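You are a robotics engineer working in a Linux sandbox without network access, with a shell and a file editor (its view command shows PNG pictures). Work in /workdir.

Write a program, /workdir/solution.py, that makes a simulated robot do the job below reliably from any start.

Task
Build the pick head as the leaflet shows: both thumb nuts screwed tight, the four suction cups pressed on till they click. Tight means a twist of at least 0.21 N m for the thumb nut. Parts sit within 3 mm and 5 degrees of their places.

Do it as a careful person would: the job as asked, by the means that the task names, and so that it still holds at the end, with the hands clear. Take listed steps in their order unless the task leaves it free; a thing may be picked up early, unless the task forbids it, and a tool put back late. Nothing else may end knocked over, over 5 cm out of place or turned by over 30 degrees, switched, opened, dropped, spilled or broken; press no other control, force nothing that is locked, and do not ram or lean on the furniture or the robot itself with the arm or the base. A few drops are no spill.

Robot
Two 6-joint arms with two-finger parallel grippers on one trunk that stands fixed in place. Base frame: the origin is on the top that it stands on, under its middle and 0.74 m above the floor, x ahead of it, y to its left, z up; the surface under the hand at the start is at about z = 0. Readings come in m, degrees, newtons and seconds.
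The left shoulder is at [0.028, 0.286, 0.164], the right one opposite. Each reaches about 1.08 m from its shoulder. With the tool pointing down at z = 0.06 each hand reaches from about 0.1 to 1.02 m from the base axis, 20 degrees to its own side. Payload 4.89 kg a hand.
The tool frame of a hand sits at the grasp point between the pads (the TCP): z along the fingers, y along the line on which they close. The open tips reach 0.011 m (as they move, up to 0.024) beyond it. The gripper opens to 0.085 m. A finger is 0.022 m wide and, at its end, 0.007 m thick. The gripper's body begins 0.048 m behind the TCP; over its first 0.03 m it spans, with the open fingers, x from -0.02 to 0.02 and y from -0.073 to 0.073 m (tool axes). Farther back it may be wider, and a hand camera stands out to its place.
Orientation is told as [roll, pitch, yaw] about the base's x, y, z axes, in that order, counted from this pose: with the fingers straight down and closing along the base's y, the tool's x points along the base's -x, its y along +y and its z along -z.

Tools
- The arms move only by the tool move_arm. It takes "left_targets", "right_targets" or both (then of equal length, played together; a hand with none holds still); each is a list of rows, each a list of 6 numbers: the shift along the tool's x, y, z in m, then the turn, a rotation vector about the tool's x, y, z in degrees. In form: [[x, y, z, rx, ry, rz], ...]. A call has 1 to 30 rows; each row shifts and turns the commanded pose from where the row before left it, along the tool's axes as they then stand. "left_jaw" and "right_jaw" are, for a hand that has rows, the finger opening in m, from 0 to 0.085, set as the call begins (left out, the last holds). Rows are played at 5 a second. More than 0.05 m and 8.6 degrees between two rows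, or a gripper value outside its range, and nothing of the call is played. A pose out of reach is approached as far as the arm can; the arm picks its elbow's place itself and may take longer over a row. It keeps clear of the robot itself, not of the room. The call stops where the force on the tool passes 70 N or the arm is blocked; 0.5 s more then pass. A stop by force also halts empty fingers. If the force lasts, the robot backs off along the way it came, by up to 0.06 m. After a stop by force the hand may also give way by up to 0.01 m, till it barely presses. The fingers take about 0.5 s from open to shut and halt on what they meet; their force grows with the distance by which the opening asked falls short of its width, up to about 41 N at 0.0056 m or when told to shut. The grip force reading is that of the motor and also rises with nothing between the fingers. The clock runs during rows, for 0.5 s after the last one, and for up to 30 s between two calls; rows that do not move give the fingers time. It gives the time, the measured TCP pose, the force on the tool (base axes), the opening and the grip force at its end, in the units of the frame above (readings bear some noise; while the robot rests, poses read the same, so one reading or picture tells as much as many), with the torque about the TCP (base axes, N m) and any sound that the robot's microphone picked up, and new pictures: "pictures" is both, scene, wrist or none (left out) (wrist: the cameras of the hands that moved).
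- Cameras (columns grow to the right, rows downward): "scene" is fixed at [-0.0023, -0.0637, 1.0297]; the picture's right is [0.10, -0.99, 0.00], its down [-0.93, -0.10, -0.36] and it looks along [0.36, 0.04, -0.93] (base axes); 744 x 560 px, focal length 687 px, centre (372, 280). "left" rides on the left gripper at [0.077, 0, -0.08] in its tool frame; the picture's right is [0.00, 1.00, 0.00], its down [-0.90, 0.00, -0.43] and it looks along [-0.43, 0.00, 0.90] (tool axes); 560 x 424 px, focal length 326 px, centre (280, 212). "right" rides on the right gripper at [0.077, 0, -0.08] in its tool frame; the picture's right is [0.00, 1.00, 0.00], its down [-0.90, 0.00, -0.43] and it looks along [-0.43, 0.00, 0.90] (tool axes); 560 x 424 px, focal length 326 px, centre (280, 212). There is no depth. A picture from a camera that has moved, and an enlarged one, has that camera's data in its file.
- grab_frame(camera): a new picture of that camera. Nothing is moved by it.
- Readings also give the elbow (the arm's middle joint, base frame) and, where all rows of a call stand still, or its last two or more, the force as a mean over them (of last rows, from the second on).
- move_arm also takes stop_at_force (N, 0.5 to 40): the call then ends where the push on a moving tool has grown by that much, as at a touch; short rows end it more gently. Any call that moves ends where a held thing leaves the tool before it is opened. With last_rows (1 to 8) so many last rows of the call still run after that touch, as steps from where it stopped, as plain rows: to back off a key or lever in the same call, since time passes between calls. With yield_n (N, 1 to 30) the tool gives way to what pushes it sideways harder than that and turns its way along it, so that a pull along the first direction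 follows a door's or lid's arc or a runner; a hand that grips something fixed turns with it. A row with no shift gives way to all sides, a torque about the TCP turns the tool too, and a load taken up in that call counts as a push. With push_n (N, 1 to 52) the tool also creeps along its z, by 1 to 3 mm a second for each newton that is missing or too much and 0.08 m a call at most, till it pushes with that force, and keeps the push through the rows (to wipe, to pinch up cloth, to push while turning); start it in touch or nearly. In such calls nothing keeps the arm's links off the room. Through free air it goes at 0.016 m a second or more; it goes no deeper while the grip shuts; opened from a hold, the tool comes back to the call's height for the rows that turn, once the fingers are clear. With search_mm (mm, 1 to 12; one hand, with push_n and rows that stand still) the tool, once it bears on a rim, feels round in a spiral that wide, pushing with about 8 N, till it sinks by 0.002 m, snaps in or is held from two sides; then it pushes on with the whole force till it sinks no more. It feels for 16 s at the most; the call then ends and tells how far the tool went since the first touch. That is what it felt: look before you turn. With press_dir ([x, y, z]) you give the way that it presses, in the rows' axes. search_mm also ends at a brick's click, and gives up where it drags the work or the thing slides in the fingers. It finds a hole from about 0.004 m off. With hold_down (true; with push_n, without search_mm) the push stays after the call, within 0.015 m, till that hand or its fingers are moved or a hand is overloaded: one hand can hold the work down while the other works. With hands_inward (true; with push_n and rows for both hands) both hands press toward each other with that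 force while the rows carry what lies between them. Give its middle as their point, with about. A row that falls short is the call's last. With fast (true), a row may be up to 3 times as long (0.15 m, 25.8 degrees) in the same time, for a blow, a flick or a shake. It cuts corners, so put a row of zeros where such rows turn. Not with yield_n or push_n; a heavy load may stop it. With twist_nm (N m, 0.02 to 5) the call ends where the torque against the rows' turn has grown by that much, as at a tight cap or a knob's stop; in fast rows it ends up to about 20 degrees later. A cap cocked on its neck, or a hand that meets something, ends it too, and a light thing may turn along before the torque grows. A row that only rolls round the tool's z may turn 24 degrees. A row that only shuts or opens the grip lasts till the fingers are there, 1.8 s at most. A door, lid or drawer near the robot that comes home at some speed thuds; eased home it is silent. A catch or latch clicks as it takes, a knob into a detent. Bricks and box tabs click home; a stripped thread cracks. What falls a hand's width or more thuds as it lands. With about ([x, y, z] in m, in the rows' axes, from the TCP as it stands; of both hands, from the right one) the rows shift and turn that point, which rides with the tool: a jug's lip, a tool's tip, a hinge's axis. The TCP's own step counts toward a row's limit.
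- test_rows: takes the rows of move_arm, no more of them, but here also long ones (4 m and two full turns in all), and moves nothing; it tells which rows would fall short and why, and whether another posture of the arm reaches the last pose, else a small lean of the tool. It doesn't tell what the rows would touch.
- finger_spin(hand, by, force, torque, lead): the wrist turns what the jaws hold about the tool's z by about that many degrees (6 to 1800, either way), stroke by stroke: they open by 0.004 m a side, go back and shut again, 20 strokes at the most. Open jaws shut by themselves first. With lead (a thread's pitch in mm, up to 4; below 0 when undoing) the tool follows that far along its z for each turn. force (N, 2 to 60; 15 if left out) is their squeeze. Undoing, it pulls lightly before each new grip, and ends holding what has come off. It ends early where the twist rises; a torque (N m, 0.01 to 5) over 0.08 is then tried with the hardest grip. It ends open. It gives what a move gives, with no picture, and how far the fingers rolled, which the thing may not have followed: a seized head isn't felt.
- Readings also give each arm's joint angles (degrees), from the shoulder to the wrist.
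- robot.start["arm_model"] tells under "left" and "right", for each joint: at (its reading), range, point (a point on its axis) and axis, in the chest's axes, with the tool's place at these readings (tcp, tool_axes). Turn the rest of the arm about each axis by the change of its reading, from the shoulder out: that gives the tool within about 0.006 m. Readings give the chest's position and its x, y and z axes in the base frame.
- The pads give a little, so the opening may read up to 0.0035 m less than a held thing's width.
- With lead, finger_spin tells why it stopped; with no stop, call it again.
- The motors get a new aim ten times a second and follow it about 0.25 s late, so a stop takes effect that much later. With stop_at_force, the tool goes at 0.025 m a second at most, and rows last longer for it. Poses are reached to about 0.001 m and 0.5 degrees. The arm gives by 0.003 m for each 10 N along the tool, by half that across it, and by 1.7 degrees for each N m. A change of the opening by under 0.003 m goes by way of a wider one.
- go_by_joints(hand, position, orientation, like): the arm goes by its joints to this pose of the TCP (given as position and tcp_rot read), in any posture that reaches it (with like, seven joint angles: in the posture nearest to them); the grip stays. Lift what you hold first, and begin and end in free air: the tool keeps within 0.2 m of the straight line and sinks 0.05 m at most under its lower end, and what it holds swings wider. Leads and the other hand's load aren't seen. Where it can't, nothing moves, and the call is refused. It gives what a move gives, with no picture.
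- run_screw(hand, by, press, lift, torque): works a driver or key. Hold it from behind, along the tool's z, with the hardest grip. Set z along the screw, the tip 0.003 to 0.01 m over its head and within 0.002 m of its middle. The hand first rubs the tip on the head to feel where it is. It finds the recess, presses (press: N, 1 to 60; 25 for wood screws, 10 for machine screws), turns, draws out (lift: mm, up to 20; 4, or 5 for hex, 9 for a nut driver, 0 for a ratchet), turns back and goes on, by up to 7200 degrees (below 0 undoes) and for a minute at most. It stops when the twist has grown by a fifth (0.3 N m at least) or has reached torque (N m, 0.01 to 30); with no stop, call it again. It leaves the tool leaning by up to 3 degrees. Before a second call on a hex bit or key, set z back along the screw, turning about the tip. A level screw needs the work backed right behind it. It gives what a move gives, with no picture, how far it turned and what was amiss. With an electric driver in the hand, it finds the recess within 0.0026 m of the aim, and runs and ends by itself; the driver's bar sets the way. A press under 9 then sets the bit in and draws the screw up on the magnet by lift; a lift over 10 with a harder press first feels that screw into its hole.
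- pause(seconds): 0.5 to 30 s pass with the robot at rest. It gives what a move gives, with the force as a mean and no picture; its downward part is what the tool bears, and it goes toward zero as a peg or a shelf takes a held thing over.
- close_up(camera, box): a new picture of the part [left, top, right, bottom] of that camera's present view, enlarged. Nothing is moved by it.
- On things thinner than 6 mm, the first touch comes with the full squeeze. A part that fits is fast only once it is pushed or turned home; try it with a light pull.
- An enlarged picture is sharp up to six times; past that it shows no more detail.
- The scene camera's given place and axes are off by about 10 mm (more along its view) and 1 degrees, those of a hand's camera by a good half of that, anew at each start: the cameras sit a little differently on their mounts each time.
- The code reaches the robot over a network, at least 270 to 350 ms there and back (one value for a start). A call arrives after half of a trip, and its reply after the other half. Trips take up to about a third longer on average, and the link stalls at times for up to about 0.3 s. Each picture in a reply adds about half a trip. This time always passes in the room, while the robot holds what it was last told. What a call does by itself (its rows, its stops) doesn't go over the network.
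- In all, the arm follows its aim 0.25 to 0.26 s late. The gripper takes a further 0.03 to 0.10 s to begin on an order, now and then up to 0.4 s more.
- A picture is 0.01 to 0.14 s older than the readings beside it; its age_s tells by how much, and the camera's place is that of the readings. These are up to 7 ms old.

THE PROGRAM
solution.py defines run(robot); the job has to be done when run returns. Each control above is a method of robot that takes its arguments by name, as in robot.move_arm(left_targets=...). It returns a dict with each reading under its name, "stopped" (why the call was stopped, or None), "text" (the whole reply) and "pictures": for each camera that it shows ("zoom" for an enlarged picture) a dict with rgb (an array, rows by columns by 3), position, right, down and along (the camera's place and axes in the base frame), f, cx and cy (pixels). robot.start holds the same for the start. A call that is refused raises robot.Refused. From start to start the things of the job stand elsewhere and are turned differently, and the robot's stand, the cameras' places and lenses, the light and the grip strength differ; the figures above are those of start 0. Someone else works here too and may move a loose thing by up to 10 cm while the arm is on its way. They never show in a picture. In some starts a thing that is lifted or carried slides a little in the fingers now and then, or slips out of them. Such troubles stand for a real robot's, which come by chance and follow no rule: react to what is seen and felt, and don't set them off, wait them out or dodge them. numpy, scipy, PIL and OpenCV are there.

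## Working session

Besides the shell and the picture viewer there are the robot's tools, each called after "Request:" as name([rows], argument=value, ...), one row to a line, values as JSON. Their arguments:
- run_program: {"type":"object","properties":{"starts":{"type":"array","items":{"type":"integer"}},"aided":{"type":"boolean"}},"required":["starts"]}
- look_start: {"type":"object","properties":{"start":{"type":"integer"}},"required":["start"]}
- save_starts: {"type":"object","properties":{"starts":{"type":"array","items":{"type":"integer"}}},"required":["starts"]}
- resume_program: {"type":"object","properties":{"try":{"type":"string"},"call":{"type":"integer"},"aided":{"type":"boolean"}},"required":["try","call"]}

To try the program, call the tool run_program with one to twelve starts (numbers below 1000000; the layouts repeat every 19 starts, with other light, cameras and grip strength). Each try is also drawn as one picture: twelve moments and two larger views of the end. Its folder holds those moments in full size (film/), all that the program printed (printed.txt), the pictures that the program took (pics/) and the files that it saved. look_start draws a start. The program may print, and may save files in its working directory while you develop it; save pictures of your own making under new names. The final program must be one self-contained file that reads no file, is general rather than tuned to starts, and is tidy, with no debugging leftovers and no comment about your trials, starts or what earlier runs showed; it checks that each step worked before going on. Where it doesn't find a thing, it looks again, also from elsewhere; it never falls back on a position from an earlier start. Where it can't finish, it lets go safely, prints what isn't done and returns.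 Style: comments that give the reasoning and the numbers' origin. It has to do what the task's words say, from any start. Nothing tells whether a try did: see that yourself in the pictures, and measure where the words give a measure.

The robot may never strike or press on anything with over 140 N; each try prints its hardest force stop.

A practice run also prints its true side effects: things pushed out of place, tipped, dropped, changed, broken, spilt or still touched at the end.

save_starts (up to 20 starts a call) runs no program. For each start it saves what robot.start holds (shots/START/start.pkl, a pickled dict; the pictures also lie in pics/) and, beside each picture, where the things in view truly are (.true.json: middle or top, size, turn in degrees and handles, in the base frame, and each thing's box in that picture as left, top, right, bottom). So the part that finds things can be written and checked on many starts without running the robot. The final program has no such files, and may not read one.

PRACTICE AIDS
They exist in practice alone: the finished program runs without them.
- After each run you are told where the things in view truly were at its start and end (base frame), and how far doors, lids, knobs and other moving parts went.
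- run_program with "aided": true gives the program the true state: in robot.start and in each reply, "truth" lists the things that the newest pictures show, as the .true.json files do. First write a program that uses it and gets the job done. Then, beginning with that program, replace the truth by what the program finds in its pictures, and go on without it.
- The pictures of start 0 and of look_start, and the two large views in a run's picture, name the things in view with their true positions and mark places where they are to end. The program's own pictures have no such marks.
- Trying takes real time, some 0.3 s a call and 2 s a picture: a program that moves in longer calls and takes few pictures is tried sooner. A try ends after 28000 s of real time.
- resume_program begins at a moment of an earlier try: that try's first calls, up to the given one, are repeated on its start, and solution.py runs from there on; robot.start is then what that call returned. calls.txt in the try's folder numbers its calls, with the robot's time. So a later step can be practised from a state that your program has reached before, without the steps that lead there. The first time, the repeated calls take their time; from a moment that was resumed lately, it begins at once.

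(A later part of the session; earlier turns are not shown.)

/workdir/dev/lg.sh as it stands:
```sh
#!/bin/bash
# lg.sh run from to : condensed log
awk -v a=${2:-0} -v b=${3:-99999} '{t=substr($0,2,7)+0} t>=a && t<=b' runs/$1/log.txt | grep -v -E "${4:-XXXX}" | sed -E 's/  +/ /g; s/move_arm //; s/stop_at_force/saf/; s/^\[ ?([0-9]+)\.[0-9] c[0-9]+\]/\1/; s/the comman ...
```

Request:
run_program(starts=[2091,2497,1607,1910,56,3555])

```text
start 2091: the program ran to its end; ended at 1014 s after 396 calls; force stops 0; side effects: none; picture: runs/033_start2091/film.png
truly, at the start (base frame, m): guide bush middle [0.444, 0.158, 0.014], turned -66.0 degrees; nozzle stem middle [0.153, 0.097, 0.029], turned -98.0 degrees; guide bush middle [0.194, 0.041, 0.014], turned 53.0 degrees; nozzle stem middle [0.207, 0.167, 0.029], turned -49.0 degrees; guide bush middle [0.432, 0.247, 0.014], turned -104.0 degrees; guide bush middle [0.415, 0.344, 0.014], turned 32.0 degrees; nozzle stem middle [0.373, 0.112, 0.029], turned -22.0 degrees; keeper plate middle [0.426, -0.023, 0.018], turned -86.0 degrees; suction cup middle [0.357, 0.031, 0.009], turned -35.0 degrees; suction cup middle [0.483, -0.232, 0.009], turned -79.0 degrees; suction cup middle [0.343, -0.149, 0.009], turned -14.0 degrees; suction cup middle [0.126, -0.206, 0.019], turned 134.0 degrees; thumb nut middle [0.191, -0.296, 0.017], turned 14.0 degrees; thumb nut middle [0.524, -0.222, 0.007], turned -97.0 degrees; leaflet middle [0.583, 0.045, 0.133], turned -92.0 degrees; plate rest middle [0.426, -0.023, 0.007], turned -86.0 degrees
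truly, at the end (base frame, m): nozzle stem middle [0.278, -0.014, 0.049], turned -89.0 degrees; nozzle stem middle [0.279, 0.023, 0.049], turned -82.0 degrees; nozzle stem middle [0.278, -0.05, 0.049], turned -87.0 degrees; keeper plate middle [0.279, 0.005, 0.053], turned -91.0 degrees; suction cup middle [0.279, 0.059, 0.081], turned -45.0 degrees; suction cup middle [0.279, 0.023, 0.081], turned -105.0 degrees; suction cup middle [0.278, -0.05, 0.081], turned 34.0 degrees; suction cup middle [0.278, -0.014, 0.081], turned 120.0 degrees; thumb nut middle [0.279, 0.105, 0.064], turned 57.0 degrees; thumb nut middle [0.277, -0.095, 0.064], turned -52.0 degrees
[956] setback: the suction cup didn't go in
[1014] the pick head is built
[1014] fitted 15 real 1172 cpu 29 calls 396

start 2497: the program ran to its end; ended at 1128 s after 487 calls; force stops 0; side effects: none; picture: runs/033_start2497/film.png
truly, at the start (base frame, m): guide bush middle [0.251, 0.396, 0.014], turned -94.0 degrees; nozzle stem middle [0.438, 0.399, 0.029], turned -41.0 degrees; guide bush middle [0.177, 0.241, 0.014], turned -73.0 degrees; nozzle stem middle [0.436, 0.291, 0.029], turned 28.0 degrees; guide bush middle [0.43, 0.233, 0.014], turned -45.0 degrees; nozzle stem middle [0.196, 0.006, 0.029], turned 174.0 degrees; guide bush middle [0.207, -0.14, 0.014], turned 30.0 degrees; nozzle stem middle [0.422, 0.106, 0.029], turned -60.0 degrees; keeper plate middle [0.424, -0.041, 0.018], turned -79.0 degrees; suction cup middle [0.175, -0.335, 0.009], turned 131.0 degrees; suction cup middle [0.256, -0.164, 0.019], turned -111.0 degrees; suction cup middle [0.142, -0.128, 0.009], turned 91.0 degrees; suction cup middle [0.391, -0.379, 0.009], turned -25.0 degrees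; thumb nut middle [0.155, -0.241, 0.007], turned -139.0 degrees; thumb nut middle [0.449, -0.191, 0.007], turned 176.0 degrees; leaflet middle [0.612, 0.077, 0.133], turned -95.0 degrees
truly, at the end (base frame, m): nozzle stem middle [0.278, 0.024, 0.049], turned -28.0 degrees; nozzle stem middle [0.278, -0.049, 0.049], turned 60.0 degrees; nozzle stem middle [0.278, -0.013, 0.049], turned 166.0 degrees; nozzle stem middle [0.278, 0.06, 0.049], turned -55.0 degrees; keeper plate middle [0.279, 0.006, 0.053], turned -90.0 degrees; suction cup middle [0.278, 0.06, 0.081], turned 134.0 degrees; suction cup middle [0.278, -0.049, 0.081], turned -107.0 degrees; suction cup middle [0.278, -0.013, 0.081], turned 78.0 degrees; suction cup middle [0.278, 0.024, 0.081], turned -1.0 degrees; thumb nut middle [0.279, -0.094, 0.064], turned -126.0 degrees; thumb nut middle [0.278, 0.106, 0.064], turned 54.0 degrees
[348] setback: the nozzle stem has left the fingers
[518] setback: the thumb nut has left the fingers
[1128] the pick head is built
[1128] fitted 15 real 1286 cpu 39 calls 487

start 1607: the program ran to its end; ended at 1082 s after 429 calls; force stops 0; side effects: none; picture: runs/033_start1607/film.png
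truly, at the start (base frame, m): guide bush middle [0.199, 0.294, 0.014], turned -111.0 degrees; nozzle stem middle [0.406, 0.151, 0.029], turned -43.0 degrees; guide bush middle [0.446, 0.071, 0.014], turned -44.0 degrees; nozzle stem middle [0.11, 0.181, 0.029], turned -24.0 degrees; guide bush middle [0.224, 0.158, 0.014], turned 57.0 degrees; nozzle stem middle [0.284, 0.216, 0.036], turned 162.0 degrees; guide bush middle [0.236, 0.395, 0.014], turned -29.0 degrees; nozzle stem middle [0.393, 0.201, 0.029], turned 145.0 degrees; keeper plate middle [0.38, -0.032, 0.018], turned -89.0 degrees; suction cup middle [0.47, -0.224, 0.009], turned -174.0 degrees; suction cup middle [0.556, -0.252, 0.009], turned -4.0 degrees; thumb nut middle [0.153, 0.051, 0.007], turned -92.0 degrees; thumb nut middle [0.135, -0.084, 0.007], turned -138.0 degrees; leaflet middle [0.592, 0.021, 0.133], turned -92.0 degrees; red plug-in card middle [0.39, 0.478, 0.028], turned 0.0 degrees; yellow plug-in card middle [0.39, 0.562, 0.028], turned 0.0 degrees
truly, at the end (base frame, m): nozzle stem middle [0.278, 0.059, 0.049], turned -96.0 degrees; guide bush middle [0.278, 0.022, 0.032], turned -60.0 degrees; nozzle stem middle [0.278, -0.049, 0.049], turned 59.0 degrees; guide bush middle [0.278, 0.058, 0.032], turned 37.0 degrees; nozzle stem middle [0.278, 0.022, 0.049], turned 179.0 degrees; nozzle stem middle [0.279, -0.014, 0.049], turned 90.0 degrees; keeper plate middle [0.279, 0.004, 0.053], turned -91.0 degrees; suction cup middle [0.279, -0.014, 0.081], turned 146.0 degrees; suction cup middle [0.278, -0.049, 0.081], turned 167.0 degrees; suction cup middle [0.278, 0.022, 0.081], turned 0.0 degrees; suction cup middle [0.278, 0.059, 0.081], turned 161.0 degrees; thumb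 nut middle [0.279, 0.104, 0.064], turned -138.0 degrees; thumb nut middle [0.277, -0.096, 0.064], turned -143.0 degrees
[388] setback: the nozzle stem has left the fingers
[1082] the pick head is built
[1082] fitted 15 real 1200 cpu 34 calls 429

start 1910: the program ran to its end; ended at 1363 s after 583 calls; force stops 0; side effects: none; picture: runs/033_start1910/film.png
truly, at the start (base frame, m): guide bush middle [0.369, 0.214, 0.014], turned -52.0 degrees; nozzle stem middle [0.48, 0.193, 0.029], turned -176.0 degrees; guide bush middle [0.399, 0.149, 0.014], turned 83.0 degrees; nozzle stem middle [0.142, 0.216, 0.029], turned 144.0 degrees; guide bush middle [0.219, 0.193, 0.014], turned 27.0 degrees; nozzle stem middle [0.352, 0.121, 0.008], turned 104.0 degrees; guide bush middle [0.453, 0.242, 0.014], turned -12.0 degrees; nozzle stem middle [0.203, -0.015, 0.029], turned -121.0 degrees; keeper plate middle [0.4, 0.005, 0.018], turned -90.0 degrees; suction cup middle [0.442, 0.0, 0.009], turned -115.0 degrees; suction cup middle [0.351, 0.063, 0.009], turned 176.0 degrees; suction cup middle [0.107, -0.14, 0.009], turned -9.0 degrees; thumb nut middle [0.396, -0.178, 0.007], turned 136.0 degrees; thumb nut middle [0.098, -0.083, 0.007], turned 66.0 degrees; leaflet middle [0.59, -0.059, 0.133], turned -96.0 degrees; plate rest middle [0.4, 0.005, 0.007], turned -90.0 degrees
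truly, at the end (base frame, m): nozzle stem middle [0.278, 0.024, 0.049], turned 146.0 degrees; nozzle stem middle [0.277, 0.06, 0.049], turned 153.0 degrees; nozzle stem middle [0.278, -0.013, 0.049], turned 151.0 degrees; nozzle stem middle [0.278, -0.048, 0.049], turned -75.0 degrees; keeper plate middle [0.277, 0.005, 0.053], turned -90.0 degrees; suction cup middle [0.278, -0.013, 0.081], turned -140.0 degrees; suction cup middle [0.277, 0.06, 0.081], turned -179.0 degrees; suction cup middle [0.278, -0.048, 0.081], turned 47.0 degrees; suction cup middle [0.278, 0.024, 0.081], turned 103.0 degrees; thumb nut middle [0.278, 0.106, 0.064], turned 133.0 degrees; thumb nut middle [0.279, -0.094, 0.064], turned 35.0 degrees
[283] setback: the nozzle stem has left the fingers
[487] setback: the nozzle stem has left the fingers
[611] setback: the nozzle stem didn't go in
[639] setback: the nozzle stem didn't go in
[670] setback: the nozzle stem doesn't look seated
[1363] the pick head is built
[1363] fitted 15 real 1550 cpu 59 calls 583

start 56: the program ran to its end; ended at 1163 s after 475 calls; force stops 0; side effects: none; picture: runs/033_start56/film.png
truly, at the start (base frame, m): guide bush middle [0.22, 0.115, 0.014], turned -166.0 degrees; nozzle stem middle [0.341, 0.361, 0.01], turned 34.0 degrees; guide bush middle [0.199, -0.054, 0.014], turned 113.0 degrees; nozzle stem middle [0.13, 0.096, 0.029], turned -105.0 degrees; guide bush middle [0.346, -0.101, 0.014], turned -68.0 degrees; nozzle stem middle [0.38, 0.153, 0.029], turned -78.0 degrees; guide bush middle [0.435, 0.196, 0.014], turned 123.0 degrees; nozzle stem middle [0.15, 0.288, 0.029], turned 53.0 degrees; keeper plate middle [0.434, -0.029, 0.018], turned -104.0 degrees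; suction cup middle [0.147, -0.192, 0.009], turned 83.0 degrees; suction cup middle [0.157, -0.138, 0.009], turned 21.0 degrees; suction cup middle [0.34, -0.443, 0.009], turned -94.0 degrees; thumb nut middle [0.431, -0.222, 0.007], turned -58.0 degrees; thumb nut middle [0.373, -0.247, 0.007], turned -79.0 degrees; leaflet middle [0.616, -0.036, 0.133], turned -86.0 degrees; plate rest middle [0.434, -0.029, 0.007], turned -104.0 degrees
truly, at the end (base frame, m): nozzle stem middle [0.278, -0.1, 0.049], turned 105.0 degrees; nozzle stem middle [0.278, 0.008, 0.049], turned -72.0 degrees; nozzle stem middle [0.278, -0.028, 0.049], turned -55.0 degrees; nozzle stem middle [0.278, -0.064, 0.049], turned -3.0 degrees; keeper plate middle [0.279, -0.046, 0.053], turned -90.0 degrees; suction cup middle [0.278, -0.028, 0.081], turned 134.0 degrees; suction cup middle [0.278, 0.008, 0.081], turned 5.0 degrees; suction cup middle [0.278, -0.1, 0.081], turned 44.0 degrees; suction cup middle [0.278, -0.064, 0.081], turned -49.0 degrees; thumb nut middle [0.278, 0.054, 0.064], turned 40.0 degrees; thumb nut middle [0.277, -0.146, 0.064], turned -75.0 degrees
[461] setback: the nozzle stem has left the fingers
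[533] setback: the keeper plate has left the fingers
[582] setback: the keeper plate doesn't look seated
[1163] the pick head is built
[1163] fitted 15 real 1278 cpu 44 calls 475

start 3555: the program ran to its end; ended at 1176 s after 447 calls; force stops 0; side effects: none; picture: runs/033_start3555/film.png
truly, at the start (base frame, m): guide bush middle [0.379, 0.241, 0.014], turned 104.0 degrees; nozzle stem middle [0.086, 0.051, 0.029], turned 146.0 degrees; guide bush middle [0.206, 0.204, 0.014], turned 49.0 degrees; nozzle stem middle [0.141, 0.143, 0.029], turned -75.0 degrees; guide bush middle [0.216, 0.156, 0.014], turned -143.0 degrees; nozzle stem middle [0.193, 0.043, 0.029], turned 38.0 degrees; guide bush middle [0.388, 0.068, 0.014], turned -56.0 degrees; nozzle stem middle [0.452, 0.101, 0.029], turned -95.0 degrees; keeper plate middle [0.378, -0.082, 0.018], turned -100.0 degrees; suction cup middle [0.464, 0.031, 0.009], turned -176.0 degrees; suction cup middle [0.158, -0.172, 0.009], turned 177.0 degrees; suction cup middle [0.171, -0.26, 0.009], turned 12.0 degrees; suction cup middle [0.446, -0.237, 0.009], turned 19.0 degrees; thumb nut middle [0.512, -0.346, 0.007], turned -78.0 degrees; thumb nut middle [0.137, -0.303, 0.007], turned 1.0 degrees; leaflet middle [0.611, -0.025, 0.133], turned -92.0 degrees
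truly, at the end (base frame, m): nozzle stem middle [0.279, -0.149, 0.049], turned 103.0 degrees; nozzle stem middle [0.279, -0.113, 0.049], turned -46.0 degrees; nozzle stem middle [0.279, -0.041, 0.049], turned 0.0 degrees; nozzle stem middle [0.279, -0.077, 0.049], turned -54.0 degrees; keeper plate middle [0.279, -0.095, 0.053], turned -90.0 degrees; suction cup middle [0.279, -0.041, 0.081], turned -140.0 degrees; suction cup middle [0.279, -0.149, 0.081], turned -157.0 degrees; suction cup middle [0.279, -0.113, 0.081], turned 62.0 degrees; suction cup middle [0.279, -0.077, 0.081], turned 57.0 degrees; thumb nut middle [0.279, -0.195, 0.064], turned -123.0 degrees; thumb nut middle [0.279, 0.005, 0.064], turned -73.0 degrees
[170] setback: the fingers didn't get the guide bush
[242] setback: the guide bush has left the fingers
[1176] the pick head is built
[1176] fitted 15 real 1317 cpu 38 calls 447
```

```bash
cd /workdir && for r in runs/033_*; do echo "== $r"; grep -B6 -A12 "has left the fingers" $r/log.txt | grep -E "pick |move_arm|left the|search |spot " | cut -c1-200; done; echo; grep -hE "_jaw': 0\.0[0-9]" runs/033_*/log.txt | sed -E "s/.*_jaw': (0\.[0-9]{1,4}).* op([0-9.]+) g([0-9.]+).*/\1 \2 \3/" | awk '{printf "%s/%s/%s  ", $1*1000,$2,$3} END{print ""}'
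```

```text
== runs/033_start1607
[ 360.6 c192] pick stem [109.7 181.   29.3] t0.0 right [110. 181.  55.] lean0 jaw24 f2 w12 gf2
[ 379.7 c199]     move_arm r {'stop_at_force': 6} at [109.1 182.4  55.7] [-0.2, 0.1, 6.7] op24.0 g0.0 F[0.3, 0.7, -0.4] T-0.01
[ 383.9 c200]     move_arm r {'right_jaw': 0.0} at [109.1 182.4  55.4] [-0.2, 0.2, 6.7] op11.8 g31.7 F[0.4, -1.0, 1.1] T-0.04
[ 385.1 c201]     move_arm r {'right_jaw': 0.01} at [109.1 182.4  55.4] [-0.2, 0.2, 6.7] op11.8 g5.9 F[0.5, -0.4, 0.4] T-0.01
[ 386.7 c202]     move_arm r {} at [109.  181.7 119.7] [0.1, 0.1, 6.7] op9.6 g0.1 F[0.0, 0.1, 0.0] T-0.01
[ 387.9 c202] setback: the nozzle stem has left the fingers
[ 424.9 c218]   #41 search stem [107.6 118.6   8.8] t98.0 L0.57
[ 424.9 c218] pick stem [107.6 118.6   8.8] t98.0 left [107. 103.  29.] lean8 jaw24 f19 w12 gf8
[ 448.8 c225]     move_arm l {'stop_at_force': 6} at [107.6 105.5  27.6] [0.3, 8.0, -91.2] op24.2 g0.1 F[0.8, -0.8, -0.1] T0.03
[ 453.0 c226]     move_arm l {'left_jaw': 0.0} at [107.6 105.5  27.8] [-0.1, 7.6, -91.3] op11.9 g31.5 F[1.0, -0.5, 0.3] T0.01
[ 454.2 c227]     move_arm l {'left_jaw': 0.01} at [107.6 105.5  27.8] [-0.1, 7.6, -91.3] op11.9 g5.2 F[-0.7, 1.1, -0.7] T0.02
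== runs/033_start1910
[ 269.4 c134] pick stem [202.6 -15.3  29.3] t0.0 right [203. -15.  55.] lean0 jaw24 f2 w12 gf2
[ 275.0 c139]     move_arm r {'stop_at_force': 6} at [202.3 -16.3  57.2] [0.0, 0.1, -114.9] op23.8 g0.1 F[-0.2, 0.0, -0.2] T-0.01
[ 279.2 c140]     move_arm r {'right_jaw': 0.0} at [202.2 -16.1  56.4] [0.0, 0.2, -114.9] op12.1 g33.9 F[-0.2, 0.7, 0.3] T0.03
[ 280.4 c141]     move_arm r {'right_jaw': 0.01} at [202.1 -16.1  56.4] [-0.1, 0.2, -114.9] op12.1 g6.0 F[0.6, -0.7, 0.8] T-0.02
[ 282.0 c142]     move_arm r {} at [203.1 -16.7 119.3] [-0.1, 0.2, -114.9] op9.5 g0.0 F[-0.7, -0.4, -0.4] T-0.01
[ 283.2 c142] setback: the nozzle stem has left the fingers
[ 309.7 c157]   #29 search stem [169.2   4.2   8.8] t98.0 L0.57
[ 309.7 c157] pick stem [141.1 215.4  29.3] t0.0 right [141. 215.  55.] lean0 jaw24 f2 w12 gf2
[ 329.5 c164]     move_arm r {'stop_at_force': 6} at [143.  218.   55.5] [0.0, 0.1, 10.1] op24.2 g0.1 F[-1.1, 0.1, 0.9] T-0.01
[ 333.8 c165]     move_arm r {'right_jaw': 0.0} at [142.9 218.   55.5] [0.0, 0.1, 10.1] op11.8 g34.2 F[0.5, 0.4, -0.8] T0.01
[ 335.0 c166]     move_arm r {'right_jaw': 0.01} at [142.9 218.   55.5] [0.0, 0.1, 10.1] op11.8 g5.5 F[1.1, 0.3, 0.2] T0.0
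[ 472.7 c249]     move_arm l {'stop_at_force': 6} at [505.4 306.4  28.3] [0.2, 38.1, -30.4] op24.3 g0.2 F[-0.4, 0.4, 0.2] T0.02
[ 476.9 c250]     move_arm l {'left_jaw': 0.0} at [505.4 306.4  28.4] [0.2, 38.1, -30.4] op11.2 g34.0 F[0.2, -0.2, 0.5] T0.0
[ 478.1 c251]     move_arm l {'left_jaw': 0.01} at [505.4 306.4  28.4] [0.2, 38.1, -30.4] op11.2 g12.6 F[0.6, -0.3, -0.5] T0.02
[ 480.9 c253]     move_arm l {} at [288.6 -23.5 143.2] [1.5, -59.8, -105.6] op10.2 g0.0 F[-0.8, 0.7, 0.5] T0.01 stopped in row 25 (left hand): the held thing left the tool; the commanded pose is now t
[ 487.1 c253] setback: the nozzle stem has left the fingers
[ 510.6 c267]   #52 search stem [280.9 -95.   43.8] t175.9 L0.62
[ 521.6 c273]   #53 search stem [281. -95.  44.] t176.1 L0.61
[ 521.6 c273] pick stem [169.2   4.2   8.8] t98.0 left [159.  10.  27.] lean7 jaw24 f12 w12 gf10
[ 537.8 c279]     move_arm l {'stop_at_force': 6} at [158.8  10.8  27.2] [0.4, -7.0, 150.1] op24.5 g0.1 F[0.2, -0.7, 0.1] T-0.02
[ 542.0 c280]     move_arm l {'left_jaw': 0.0} at [158.8  10.7  27.5] [0.4, -7.0, 150.1] op11.5 g33.6 F[-0.1, -0.6, 1.4] T-0.03
== runs/033_start2091
== runs/033_start2497
[ 336.6 c183]     move_arm r {'stop_at_force': 6} at [435.  288.2  54.9] [-0.2, -0.1, -2.1] op24.2 g0.1 F[-0.7, 0.0, -0.4] T0.0
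[ 340.9 c184]     move_arm r {'right_jaw': 0.0} at [434.9 288.3  54.7] [-0.1, -0.1, -2.1] op12.0 g40.9 F[-0.7, 0.3, 0.5] T0.01
[ 342.2 c185]     move_arm r {'right_jaw': 0.01} at [435.  288.2  54.8] [-0.2, -0.1, -2.1] op12.0 g6.3 F[0.2, 0.1, 0.0] T0.0
[ 345.0 c187]     move_arm r {} at [294.4  44.3 150.1] [-0.1, 0.3, -69.9] op9.4 g0.0 F[0.7, 0.1, -0.3] T0.01 heard: thud stopped in row 10 (right hand): the held thing left the tool; the commanded pos
[ 347.9 c187] setback: the nozzle stem has left the fingers
[ 368.2 c201]   #39 search stem [338.1  85.9   8.8] t98.0 L0.58
[ 368.2 c201] pick stem [438.3 398.7  29.3] t0.0 right [441. 395.  57.] lean15 jaw24 f10 w12 gf5
[ 378.3 c206]     move_arm r {'stop_at_force': 6} at [439.8 394.   56.2] [0.0, -15.1, 119.4] op24.5 g0.1 F[-0.2, -0.1, 0.4] T0.03
[ 382.5 c207]     move_arm r {'right_jaw': 0.0} at [439.8 394.   56.5] [0.0, -15.1, 119.4] op11.6 g41.5 F[-0.8, 0.3, 1.9] T0.01
[ 383.8 c208]     move_arm r {'right_jaw': 0.01} at [439.8 394.   56.5] [0.0, -15.1, 119.4] op11.6 g6.5 F[0.3, -0.1, 0.6] T-0.02
[ 508.0 c285]     move_arm r {'stop_at_force': 6} at [ 448.7 -193.1   27. ] [0.1, 0.0, -81.7] op39.4 g0.0 F[0.6, -0.3, -1.0] T0.02
[ 512.2 c286]     move_arm r {'right_jaw': 0.0} at [ 448.7 -193.1   27.2] [0.1, 0.0, -81.7] op27.3 g40.5 F[1.2, -0.2, 0.6] T0.01
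[ 513.5 c287]     move_arm r {'right_jaw': 0.025600000000000005} at [ 448.7 -193.1   27.1] [0.1, 0.0, -81.7] op27.3 g7.0 F[-0.4, -0.8, 0.4] T0.01
[ 516.2 c289]     move_arm r {} at [281.4 -99.6 152.8] [0.2, -0.1, -60.1] op25.3 g0.2 F[0.3, 0.2, -0.2] T0.0 stopped in row 5 (right hand): the held thing left the tool; the commanded pose is now the 
[ 518.4 c289] setback: the thumb nut has left the fingers
[ 537.0 c298]   spot nut [ 408.4 -113.     7. ] t0.0 L0.88
[ 537.0 c298] pick nut [ 155.  -241.5    7. ] t0.0 left [ 155. -242.   26.] lean0 jaw40 f2 w28 gf2
[ 543.4 c303]     move_arm l {'stop_at_force': 6} at [ 153.4 -241.3   26.7] [0.1, 0.1, 84.8] op39.6 g0.0 F[-0.6, 0.5, -0.4] T0.05
[ 547.6 c304]     move_arm l {'left_jaw': 0.0} at [ 153.4 -241.4   26.9] [0.1, 0.1, 84.8] op27.6 g40.5 F[0.6, 0.6, 0.2] T-0.03
[ 548.9 c305]     move_arm l {'left_jaw': 0.025600000000000005} at [ 153.4 -241.4   26.9] [0.1, 0.1, 84.8] op27.6 g6.5 F[-0.9, 0.1, -0.7] T-0.01
[ 553.5 c308]     move_arm l {'left_jaw': 0.0} at [278.9 -94.6 155.6] [-0.2, 0.1, 120.5] op27.6 g38.6 F[0.0, -0.3, -1.0] T0.01
== runs/033_start3555
[ 233.5 c102]     move_arm r {'stop_at_force': 6} at [205.4 203.6  37.3] [-0.1, -0.2, -9.0] op34.1 g0.1 F[0.2, -0.4, 0.1] T-0.02
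[ 237.8 c103]     move_arm r {'right_jaw': 0.0} at [205.3 203.6  37.4] [-0.1, -0.2, -9.0] op21.4 g21.9 F[0.1, 0.1, 0.7] T-0.02
[ 239.0 c104]     move_arm r {'right_jaw': 0.019999999999999997} at [205.3 203.6  37.3] [-0.1, -0.2, -9.0] op22.2 g3.7 F[-0.3, -0.8, 1.0] T0.01
[ 240.0 c105]     move_arm r {'right_jaw': 0.0} at [205.3 203.6  37.4] [-0.1, -0.2, -9.0] op21.2 g19.8 F[0.6, -0.3, 0.7] T0.01
[ 241.2 c106]     move_arm r {} at [205.7 203.6 101.4] [-0.1, -0.2, -9.0] op20.9 g0.0 F[0.7, 0.8, 0.1] T0.02
[ 242.5 c106] setback: the guide bush has left the fingers
[ 266.1 c120]   #16 search bush [241.5 395.6  16.1] t89.2 L0.37
[ 280.7 c126]   #17 search bush [243.  401.   21.1] t4.4 L0.34
[ 290.3 c132]   #18 search bush [171.2 210.7   9.4] t78.0 L0.79
[ 290.3 c132] pick bush [378.8 241.1  13.4] t0.0 right [379. 241.  37.] lean0 jaw34 f0 w22 gf0
[ 296.8 c137]     move_arm r {'stop_at_force': 6} at [379.3 240.9  37.2] [0.1, 0.0, -8.6] op33.8 g0.1 F[0.2, -0.4, -0.7] T0.01
[ 301.1 c138]     move_arm r {'right_jaw': 0.0} at [379.3 240.9  37.4] [0.1, 0.0, -8.6] op21.0 g21.9 F[0.1, 0.4, 1.4] T0.0
== runs/033_start56
[ 450.4 c220]     move_arm r {'stop_at_force': 6} at [342.6 364.   34.3] [0.1, -27.1, 86.0] op15.9 g0.2 F[-0.3, -0.5, 0.2] T-0.03
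[ 454.6 c221]     move_arm r {'right_jaw': 0.0} at [342.6 363.9  34.4] [0.1, -27.1, 86.0] op11.6 g37.8 F[-0.1, -1.2, -0.1] T0.03
[ 455.9 c222]     move_arm r {'right_jaw': 0.01} at [342.6 363.9  34.4] [0.1, -27.1, 86.0] op11.6 g5.3 F[0.8, -0.3, -0.1] T-0.02
[ 458.6 c224]     move_arm r {} at [438.8 153.9  97.2] [-0.4, -7.5, 90.3] op9.6 g0.0 F[0.1, -0.1, 0.0] T0.0
[ 461.2 c224] setback: the nozzle stem has left the fingers
[ 480.9 c238]   #41 search stem [444.3 186.8   8.8] t98.0 L0.60
[ 480.9 c238] pick stem [444.3 186.8   8.8] t98.0 right [446. 213.  28.] lean38 jaw24 f31 w12 gf16
[ 489.1 c243]     move_arm r {'stop_at_force': 6} at [445.6 214.4  27.1] [0.0, 38.1, 86.2] op24.1 g0.1 F[0.6, -0.4, -0.3] T-0.02
[ 493.4 c244]     move_arm r {'right_jaw': 0.0} at [445.5 214.5  27.3] [0.0, 38.1, 86.2] op11.4 g38.3 F[-0.7, -0.1, 1.3] T0.03
[ 494.6 c245]     move_arm r {'right_jaw': 0.01} at [445.5 214.5  27.3] [0.0, 38.1, 86.2] op11.4 g5.9 F[0.5, 0.3, -0.3] T-0.01
[ 506.1 c249]     move_arm r {'right_jaw': 0.0} at [ 300.9 -112.7  141.3] [0.3, -59.8, 150.2] op11.4 g38.1 F[0.6, 0.1, 0.4] T0.03
[ 516.3 c258] pick plate [433.6 -27.9  18.4] t0.6 right [434. -28.  32.] lean1 jaw42 f0 w30 gf0
[ 524.2 c263]     move_arm r {'stop_at_force': 6} at [434.3 -27.4  32. ] [0.6, -0.1, 76.7] op42.0 g0.0 F[0.0, -0.2, 0.2] T0.01
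[ 528.5 c264]     move_arm r {'right_jaw': 0.0} at [434.3 -27.4  32.3] [0.6, -0.1, 76.7] op30.4 g37.7 F[-0.5, 0.3, 0.7] T-0.04
[ 532.9 c266] setback: the keeper plate has left the fingers
[ 547.7 c274] pick plate [354.5 -31.2   4. ] t0.0 right [355. -29.  26.] lean0 jaw37 f16 w30 gf12
[ 555.6 c279]     move_arm r {'stop_at_force': 6} at [355.9 -29.8  26.5] [0.2, 0.1, 86.2] op37.1 g0.1 F[-0.4, 0.3, 0.5] T-0.02
[ 559.8 c280]     move_arm r {'right_jaw': 0.0} at [355.9 -29.8  26.5] [0.2, 0.1, 86.2] op29.7 g37.3 F[-0.6, 0.6, 0.2] T-0.03
[ 563.5 c283]     move_arm r {'right_jaw': 0.0} at [344.9 -45.5 143.1] [-0.3, 0.3, 90.1] op29.7 g37.9 F[0.4, 0.2, -1.3] T0.0

19.9/21.2/2.3  19.9/21.4/4.9  19.9/21.2/3.0  19.9/22.0/5.2  10/12.2/5.2  10/12.1/5.5  10/11.6/5.2  10/11.8/5.9  10/11.9/5.2  10/11.6/4.9  25.6/28.0/5.5  25.6/27.7/5.2  15.2/16.2/1.8  15.6/16.6/1.2  15.2/16.2/2.5  15.7/16.7/2.3  19.9/21.6/8.9  19.9/21.4/5.9  19.9/21.2/3.1  19.6/20.6/12.9  10/12.1/6.0  10/11.8/5.5  10/12.2/14.4  10/11.6/5.1  10/11.6/5.7  10/11.2/12.6  10/11.5/5.4  10/11.9/5.4  10/11.7/5.4  10/11.4/5.4  10/11.4/6.0  25.6/27.8/8.7  25.6/27.6/5.7  15.4/16.4/2.0  15.2/16.2/3.1  19.7/20.8/1.7  19.9/21.5/5.4  19.7/20.7/3.8  19.9/20.9/1.1  10/12.0/6.6  10/12.2/5.6  10/12.0/6.1  10/11.8/6.4  25.6/27.4/5.6  25.6/27.8/8.8  15.3/16.3/2.4  15.7/16.7/2.7  19.9/21.8/4.1  19.9/21.3/15.3  19.9/21.3/2.0  19.5/21.2/6.4  10/11.5/8.4  10/11.6/7.1  10/12.0/6.3  10/11.6/6.5  6/7.8/31.7  10/11.7/7.1  25.6/27.3/7.0  25.6/27.6/6.5  25.6/27.5/6.8  25.6/27.6/7.4  25.6/28.0/7.5  15.4/16.4/2.6  15.5/16.5/2.1  15.2/16.2/1.4  15.6/16.6/1.1  19.9/21.6/3.4  19.9/22.2/3.7  19.9/21.0/2.0  19.9/22.0/3.4  19.9/21.1/2.8  10/11.6/3.7  10/12.2/4.3  10/11.4/3.6  10/12.1/3.6  25.6/27.4/3.6  25.6/27.9/5.7  15.7/16.7/2.2  15.6/16.6/1.4  15.1/16.1/2.7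  19.9/20.9/2.8  19.9/21.9/6.8  19.9/22.1/6.3  19.9/21.6/13.9  10/11.8/5.7  10/11.8/6.6  10/11.6/5.3  10/11.6/5.3  10/11.4/5.9  25.6/27.3/6.5  25.6/28.1/5.9  15.6/16.6/3.2  15.8/16.9/2.7  15.4/16.4/1.2  15.8/16.8/3.5  
```

```bash
cd /workdir && cp dev/src_v27/*.py src/; W=230 dev/lg.sh 033_start1910 485 760 "_jaw" | head -120
```

```text
487 setback: the nozzle stem has left the fingers
487 recover
489 review [283. -46. 117.]
503 #51 review/track_body body [279.8 5. 35.5] t0.0 d[0.4 0.1] 0.0 L0.83 
503 spot_parts
503 examine [257. -78. 52.]
510 #52 search stem [280.9 -95. 43.8] t175.9 L0.62
510 examine [275. -78. 52.]
521 #53 search stem [281. -95. 44.] t176.1 L0.61
521 pick stem [169.2 4.2 8.8] t98.0 left [159. 10. 27.] lean7 jaw24 f12 w12 gf10
535 #54 _rck/recheck stem [169.2 4.7 8.8] t98.0 d[0. 0.4] 0.1 L0.62 
537 l {'saf': 6} at [158.8 10.8 27.2] [0.4, -7.0, 150.1] op24.5 g0.1 F[0.2, -0.7, 0.1] T-0.02
546 insert
546 set_down
550 #55 load stem [461.8 138.9 75.6] t98.1 d[0. 0. 0.] 0.0 L0.53
550 l {'saf': 6} at [447.3 133.2 30.8] [0.0, -6.9, -150.1] op11.5 g34.0 F[0.3, 0.8, -0.2] T0.01
558 examine [458. 139. 12.]
565 #56 search stem [457.5 139.7 8.7] t98.0 L0.74
565 pick stem [457.5 139.7 8.7] t98.0 left [435. 126. 28.] lean38 jaw24 f31 w12 gf16
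570 #57 _rck/recheck stem [457.4 139.5 8.7] t98.0 d[-0. -0.3] -0.1 L0.62 
570 #58 _rck/recheck plate [400.4 5.3 18.1] t0.0 d[0. 0.] 0.0 L0.30 NO
573 l {'saf': 6} at [435.3 126. 28.7] [-0.1, 38.2, -149.9] op23.9 g0.1 F[0.7, 0.0, 1.0] T-0.03
581 insert
581 l {} at [299. -33.3 141.8] [0.2, -60.0, -150.2] op11.9 g4.9 F[0.2, 0.2, -0.6] T-0.03
588 #59 load stem [278.5 -44.5 117.9] t0.0 d[-0.1 0.3 -1.1] 0.2 L0.51
588 #60 approach/track_body body [279.4 5.1 35.5] t0.0 d[-0.4 0.1] 0.2 L0.83 
590 l {'saf': 6} at [300.1 -38. 97.6] [0.1, -59.7, -149.8] op11.9 g33.2 F[0.7, 0.5, 0.9] T0.02 stopped in row 3 (left hand): the force on the tool changed by as much as was asked; 
591 l {'saf': 12} at [299.5 -37.6 97.5] [0.3, -59.9, -149.8] op11.9 g34.1 F[-0.3, 0.5, 2.4] T0.02 stopped in row 3 (left hand): the force on the tool changed by as much as was asked; 
593 l {'push_n': 12, 'search_mm': 3} at [300.4 -37.8 94.1] [0.4, -60.0, -153.7] op11.9 g33.8 F[0.2, 0.5, 8.2] T-0.02 the left tool went since the first touch: [0.001, -0.0001, -0.0031]
610 setback: the nozzle stem didn't go in
610 recover
610 l {'saf': 6} at [299. -38.7 139.8] [0.4, -60.0, -153.7] op11.9 g33.8 F[0.2, 0.1, 0.4] T0.01
613 insert
616 #61 load stem [279.7 -48.2 118.2] t0.0 d[-0. 0. 0.] 0.0 L0.49
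616 #62 approach/track_body body [278.9 5.3 35.5] t0.0 d[-0.5 0.2] 0.1 L0.83 
618 l {'saf': 6} at [300.1 -36.2 94.4] [0.5, -59.3, -150.3] op11.9 g33.7 F[0.7, -0.8, 0.9] T0.01 stopped in row 4 (left hand): the force on the tool changed by as much as was asked; 
620 l {'saf': 12} at [299.9 -36.3 94.2] [0.4, -59.7, -150.1] op11.9 g34.6 F[0.0, 0.2, -0.5] T-0.06 stopped in row 3 (left hand): the force on the tool changed by as much as was asked; 
621 l {'push_n': 12, 'search_mm': 3} at [301. -34.5 90.7] [0.0, -60.1, -147.5] op11.9 g34.0 F[-0.4, -0.2, 6.7] T-0.01 the left tool went since the first touch: [0.0008, 0.0019, -0.0033]
638 setback: the nozzle stem didn't go in
638 recover
638 l {'saf': 6} at [299.3 -34. 140.5] [0.6, -59.5, -148.9] op11.9 g33.9 F[0.1, -0.6, -0.6] T-0.01
642 insert
644 #63 load stem [281.4 -47. 124.8] t2.7 d[2. 1.5 5.8] 2.4 L0.57
644 #64 approach/track_body body [279.5 5.2 35.5] t0.0 d[ 0.6 -0. ] 0.0 L0.83 
646 l {'saf': 6} at [297.8 -40.4 92.5] [0.4, -57.3, -150.1] op11.9 g33.4 F[0.7, 0.1, 0.7] T0.03 stopped in row 3 (left hand): the force on the tool changed by as much as was asked; 
648 l {'saf': 12} at [298.3 -39.2 92.2] [0.7, -57.7, -150.2] op11.9 g33.8 F[-0.8, 0.2, 0.5] T0.02 stopped in row 3 (left hand): the force on the tool changed by as much as was asked; 
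649 l {'push_n': 12, 'search_mm': 3} at [301.6 -41.4 79.6] [0.1, -58.7, -150.2] op11.9 g33.7 F[0.6, -0.3, 1.1] T0.04 the left tool went since the first touch: [0.0031, -0.0021, -0.0124] stopped in row 3 (left hand): it sank and be
661 #65 sight_on_body/track_body body [279.1 4.9 35.5] t0.0 d[-0.4 -0.4] 0.0 L0.79 
661 #66 seat stem [279.5 -49.1 49.3] t0.0 L-0.03 NO
661 examine [279. -49. 49.]
670 #67 search stem [266.4 -77.5 44.8] t98.0 L0.56
670 setback: the nozzle stem doesn't look seated
670 recover
678 review [279. -49. 24.]
690 #68 review/track_body body [280. 5.1 35.5] t0.0 d[0.8 0.3] -0.2 L0.86 
690 #69 review stem [266.5 -77.3 44.8] t98.0 d[0.2 0.2] 0.1 L0.41 
690 spot_parts
690 examine [358. -39. 8.]
698 #70 search stem [360.1 -38.6 8.8] t98.0 L0.56
698 pick stem [266.5 -77.3 44.8] t98.0 right [241. -81. 59.] lean41 jaw19 f30 w12 gf11
711 #71 _rck/recheck stem [266.3 -77.2 44.8] t98.0 d[-0.2 0.2] 0.2 L0.61 
714 r {'saf': 6} at [240.6 -81.3 59.9] [18.4, 36.8, -152.9] op18.8 g0.0 F[-0.4, -0.1, -0.8] T0.03
722 insert
728 #72 load stem [278. -11.9 117.3] t0.3 d[ 0. -0. 0.] 0.0 L0.32
728 #73 approach/track_body body [279.7 5.8 35.5] t0.0 d[-0.3 0.6] 0.0 L0.78 
731 r {'saf': 6} at [296.2 -19.9 98.4] [-0.4, -60.1, 150.9] op11.7 g33.7 F[-0.2, 0.0, 0.2] T0.03 stopped in row 3 (right hand): the force on the tool changed by as much as was asked; 
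732 r {'saf': 12} at [296.7 -20.6 97.4] [0.4, -60.2, 149.8] op11.7 g34.3 F[-0.7, -0.3, -0.9] T-0.02 stopped in row 3 (right hand): the force on the tool changed by as much as was asked; 
733 r {'push_n': 12, 'search_mm': 3} at [297.9 -22.7 71.4] [1.4, -61.7, 149.0] op11.7 g33.8 F[-0.6, 0.4, 1.4] T-0.06 the right tool went since the first touch: [0.0005, -0.0021, -0.0257] stopped in row 3 (right hand): it sank and 
744 #74 sight_on_body/track_body body [279.4 6. 35.5] t0.0 d[-0.3 0.2] -0.0 L0.76 
744 #75 seat stem [279.6 -12.2 49.7] t0.2 L0.54 
744 pick stem [360.1 -38.6 8.8] t98.0 right [346. -45. 29.] lean8 jaw24 f11 w12 gf8
750 #76 _rck/recheck stem [359.7 -38.3 8.8] t98.0 d[-0.5 0.5] 0.3 L0.50 
750 #77 _rck/recheck plate [399.2 5.2 18.1] t0.0 d[-1.2 -0.1] -0.1 L0.96 
753 r {'saf': 6} at [345.6 -44.7 30.2] [-0.1, 8.0, -156.1] op24.2 g0.0 F[-0.1, -0.3, -0.8] T0.0
```

```bash
cd /workdir && W=230 dev/lg.sh 033_start3555 150 200; echo; W=230 dev/lg.sh 033_start56 530 620 "_jaw"; echo;  W=230 dev/lg.sh 033_start2091 935 985 "_jaw"
```

```text
154 #1 survey rack [295.1 150. 16. ] t0.0 d[ 0.1 -0. ] 0.0 L0.99 
154 #2 survey board [ 294.9 -339.7 8. ] t0.0 d[-0.1 0.3] 0.0 L0.93 
154 spot_parts
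154 spot nut [ 137. -303.3 7. ] t0.0 L0.93
154 spot bush [216. 156. 13.4] t0.0 L0.91
154 spot bush [206.2 204.1 13.4] t0.0 L0.91
154 spot nut [ 511.5 -346.2 7. ] t0.0 L0.91
154 spot bush [378.8 241.1 13.4] t0.0 L0.86
154 spot bush [387.9 68.1 13.5] t0.0 L0.89
154 spot cup [ 445.9 -236.9 8.9] t0.0 L0.68
154 spot cup [464. 31.4 8.9] t0.0 L0.69
154 spot cup [ 158.3 -171.7 8.9] t0.0 L0.74
154 spot cup [ 171. -259.5 8.9] t0.0 L0.70
154 spot stem [193.3 43. 29.3] t0.0 L0.56
154 spot stem [141. 143.1 29.3] t0.0 L0.52
154 spot stem [451.5 100.5 29.2] t0.0 L0.58
154 spot stem [85.9 51.1 29.3] t0.0 L0.59
154 pick bush [387.9 68.1 13.5] t0.0 left [388. 68. 37.] lean0 jaw34 f0 w22 gf0
161 #3 _rck/recheck bush [387.5 68.3 13.5] t0.0 d[-0.4 0.2] 0.0 L0.93 
161 #4 _rck/recheck plate [377.9 -81.6 18.1] t0.4 d[-0.3 0.3] 0.1 L0.67 
164 l {'saf': 6} at [388. 68.1 37.6] [-0.2, 0.2, -55.9] op34.6 g0.0 F[0.2, 0.3, -0.1] T0.02
168 l {'left_jaw': 0.0} at [387.9 68. 37.6] [-0.2, 0.2, -55.9] op0.0 g17.4 F[0.1, -0.4, 0.6] T-0.01
170 setback: the fingers didn't get the guide bush
170 recover
172 review [388. 68. 13.]
185 #5 review/track_body body [279.8 -94.7 35.5] t0.0 d[0. 0.3] -0.1 L0.94 
185 #6 review plate [378.2 -81.8 18.1] t0.4 d[ 0.3 -0.2] -0.1 L0.97 
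185 #7 review bush [387.5 68.3 13.5] t0.0 d[0. 0.] 0.0 L0.00 NO
185 spot_parts
185 examine [461. 60. 8.]
199 #8 search bush [464.2 60.9 9.4] t78.0 L0.87
199 pick bush [216. 156. 13.4] t0.0 right [216. 156. 37.] lean0 jaw34 f0 w22 gf0

531 insert
532 setback: the keeper plate has left the fingers
532 recover
535 review [343. -41. 116.]
547 #48 review/track_body body [280.4 -45.2 35.5] t0.0 d[ 0.9 -1.2] -0.3 L0.76 
547 spot_parts
547 pick plate [354.5 -31.2 4. ] t0.0 right [355. -29. 26.] lean0 jaw37 f16 w30 gf12
552 #49 _rck/recheck plate [354.5 -31.3 4. ] t0.0 d[-0. -0.1] 0.0 L0.98 
555 r {'saf': 6} at [355.9 -29.8 26.5] [0.2, 0.1, 86.2] op37.1 g0.1 F[-0.4, 0.3, 0.5] T-0.02
562 insert
564 #50 load plate [345. -47.2 120.6] t0.4 d[0. 0. 0.] 0.0 L0.92
564 #51 approach/track_body body [280.6 -45.1 35.5] t0.0 d[0.2 0.1] 0.1 L0.77 
568 r {'saf': 6} at [281.4 -42.4 85.6] [0.2, 0.4, 90.5] op29.7 g38.2 F[-1.2, 0.1, 2.1] T-0.09 stopped in row 8 (right hand): the force on the tool changed by as much as was asked; 
574 #52 sight_on_body/track_body body [280.2 -45.1 35.5] t0.0 d[-0.4 0. ] -0.1 L0.97 
574 #53 seat plate [281.2 -44.9 61. ] t0.3 L0.67 
574 examine [280. -45. 53.]
582 #54 search plate [280.9 -45.3 56.3] t1.2 L0.66
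582 setback: the keeper plate doesn't look seated
582 recover
585 review [280. -45. 49.]
595 #55 review/track_body body [280.2 -44.9 35.5] t0.0 d[-0. 0.2] 0.0 L0.96 
595 #56 review plate [281.3 -46. 56.3] t1.2 d[ 0.4 -0.7] 0.2 L0.51 
595 spot_parts
595 pick plate [281.3 -46. 56.3] t1.2 right [281. -46. 70.] lean1 jaw42 f0 w30 gf0
600 #57 _rck/recheck plate [281.8 -45.8 56.3] t1.2 d[0.6 0.3] 0.5 L0.75 
602 r {'saf': 6} at [282.1 -44.5 70.5] [0.5, -0.9, -89.1] op42.4 g0.0 F[0.4, 0.3, -0.1] T0.02
609 insert
611 #58 load plate [342.4 -41.5 122.3] t6.1 d[0.2 1.9 3.3] 5.7 L0.94
611 #59 approach/track_body body [280.2 -45.2 35.5] t0.0 d[ 0. -0.2] -0.0 L0.88 
615 r {'saf': 6} at [280.8 -45.7 84.2] [0.1, 5.8, -90.1] op29.5 g38.0 F[0.0, 0.2, -0.9] T-0.03 stopped in row 6 (right hand): the force on the tool changed by as much as was asked; 
617 r {'saf': 12} at [281. -47.4 64.1] [0.0, 5.8, -90.0] op29.5 g37.8 F[-3.6, 0.2, -1.2] T0.02

938 insert
942 #79 load cup [278.5 -11.6 141.4] t0.3 d[ 0. -0. 0.] 0.0 L0.54
942 #80 approach/track_body body [278.6 5.1 35.5] t0.0 d[ 0.5 -0.1] 0.0 L0.94 
944 l {'saf': 6} at [277.1 -15.4 103.6] [0.2, 0.1, -90.9] op16.7 g33.5 F[0.0, -0.3, -0.3] T-0.01 stopped in row 4 (left hand): the force on the tool changed by as much as was asked; 
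946 l {'saf': 12} at [278.2 -16.6 98.4] [0.0, 0.1, -90.7] op16.7 g33.4 F[-0.4, 1.6, 1.8] T0.01
947 l {'push_n': 12, 'search_mm': 3} at [278. -12.9 97.1] [-0.1, -0.8, -90.6] op16.7 g33.7 F[0.1, -1.2, -0.3] T-0.01 the left tool went since the first touch: [0.0, 0.0035, -0.0003] stopped in row 3 (left hand): it sank and bears 
955 setback: the suction cup didn't go in
955 recover
955 l {'saf': 6} at [278.8 -12.7 161.3] [-0.1, -0.7, -90.6] op16.7 g33.7 F[-0.3, -1.1, -0.3] T0.0
959 insert
961 #81 load cup [277.2 -12.3 146. ] t0.3 d[-0. -0.1 2.5] 0.1 L0.62
961 #82 approach/track_body body [278.5 5. 35.5] t0.0 d[-0.1 -0.1] -0.0 L0.95 
964 l {'saf': 6} at [277.6 -15.7 97.1] [0.2, 0.5, -90.6] op16.7 g33.3 F[0.6, 0.7, 0.3] T-0.01 heard: snap stopped in row 4 (left hand): the force on the tool changed by as much as was asked; 
970 #83 sight_on_body/track_body body [278.8 5.1 35.5] t0.0 d[0.3 0.1] -0.1 L0.93 
970 #84 seat cup [278.3 -13.3 81.5] t0.4 L0.73 
970 pick cup [ 482.7 -231.3 8.9] t0.0 right [ 483. -231. 27.] lean0 jaw30 f5 w18 gf4
982 #85 _rck/recheck cup [ 483. -231.8 8.9] t0.0 d[ 0.3 -0.5] -0.0 L0.81 
```

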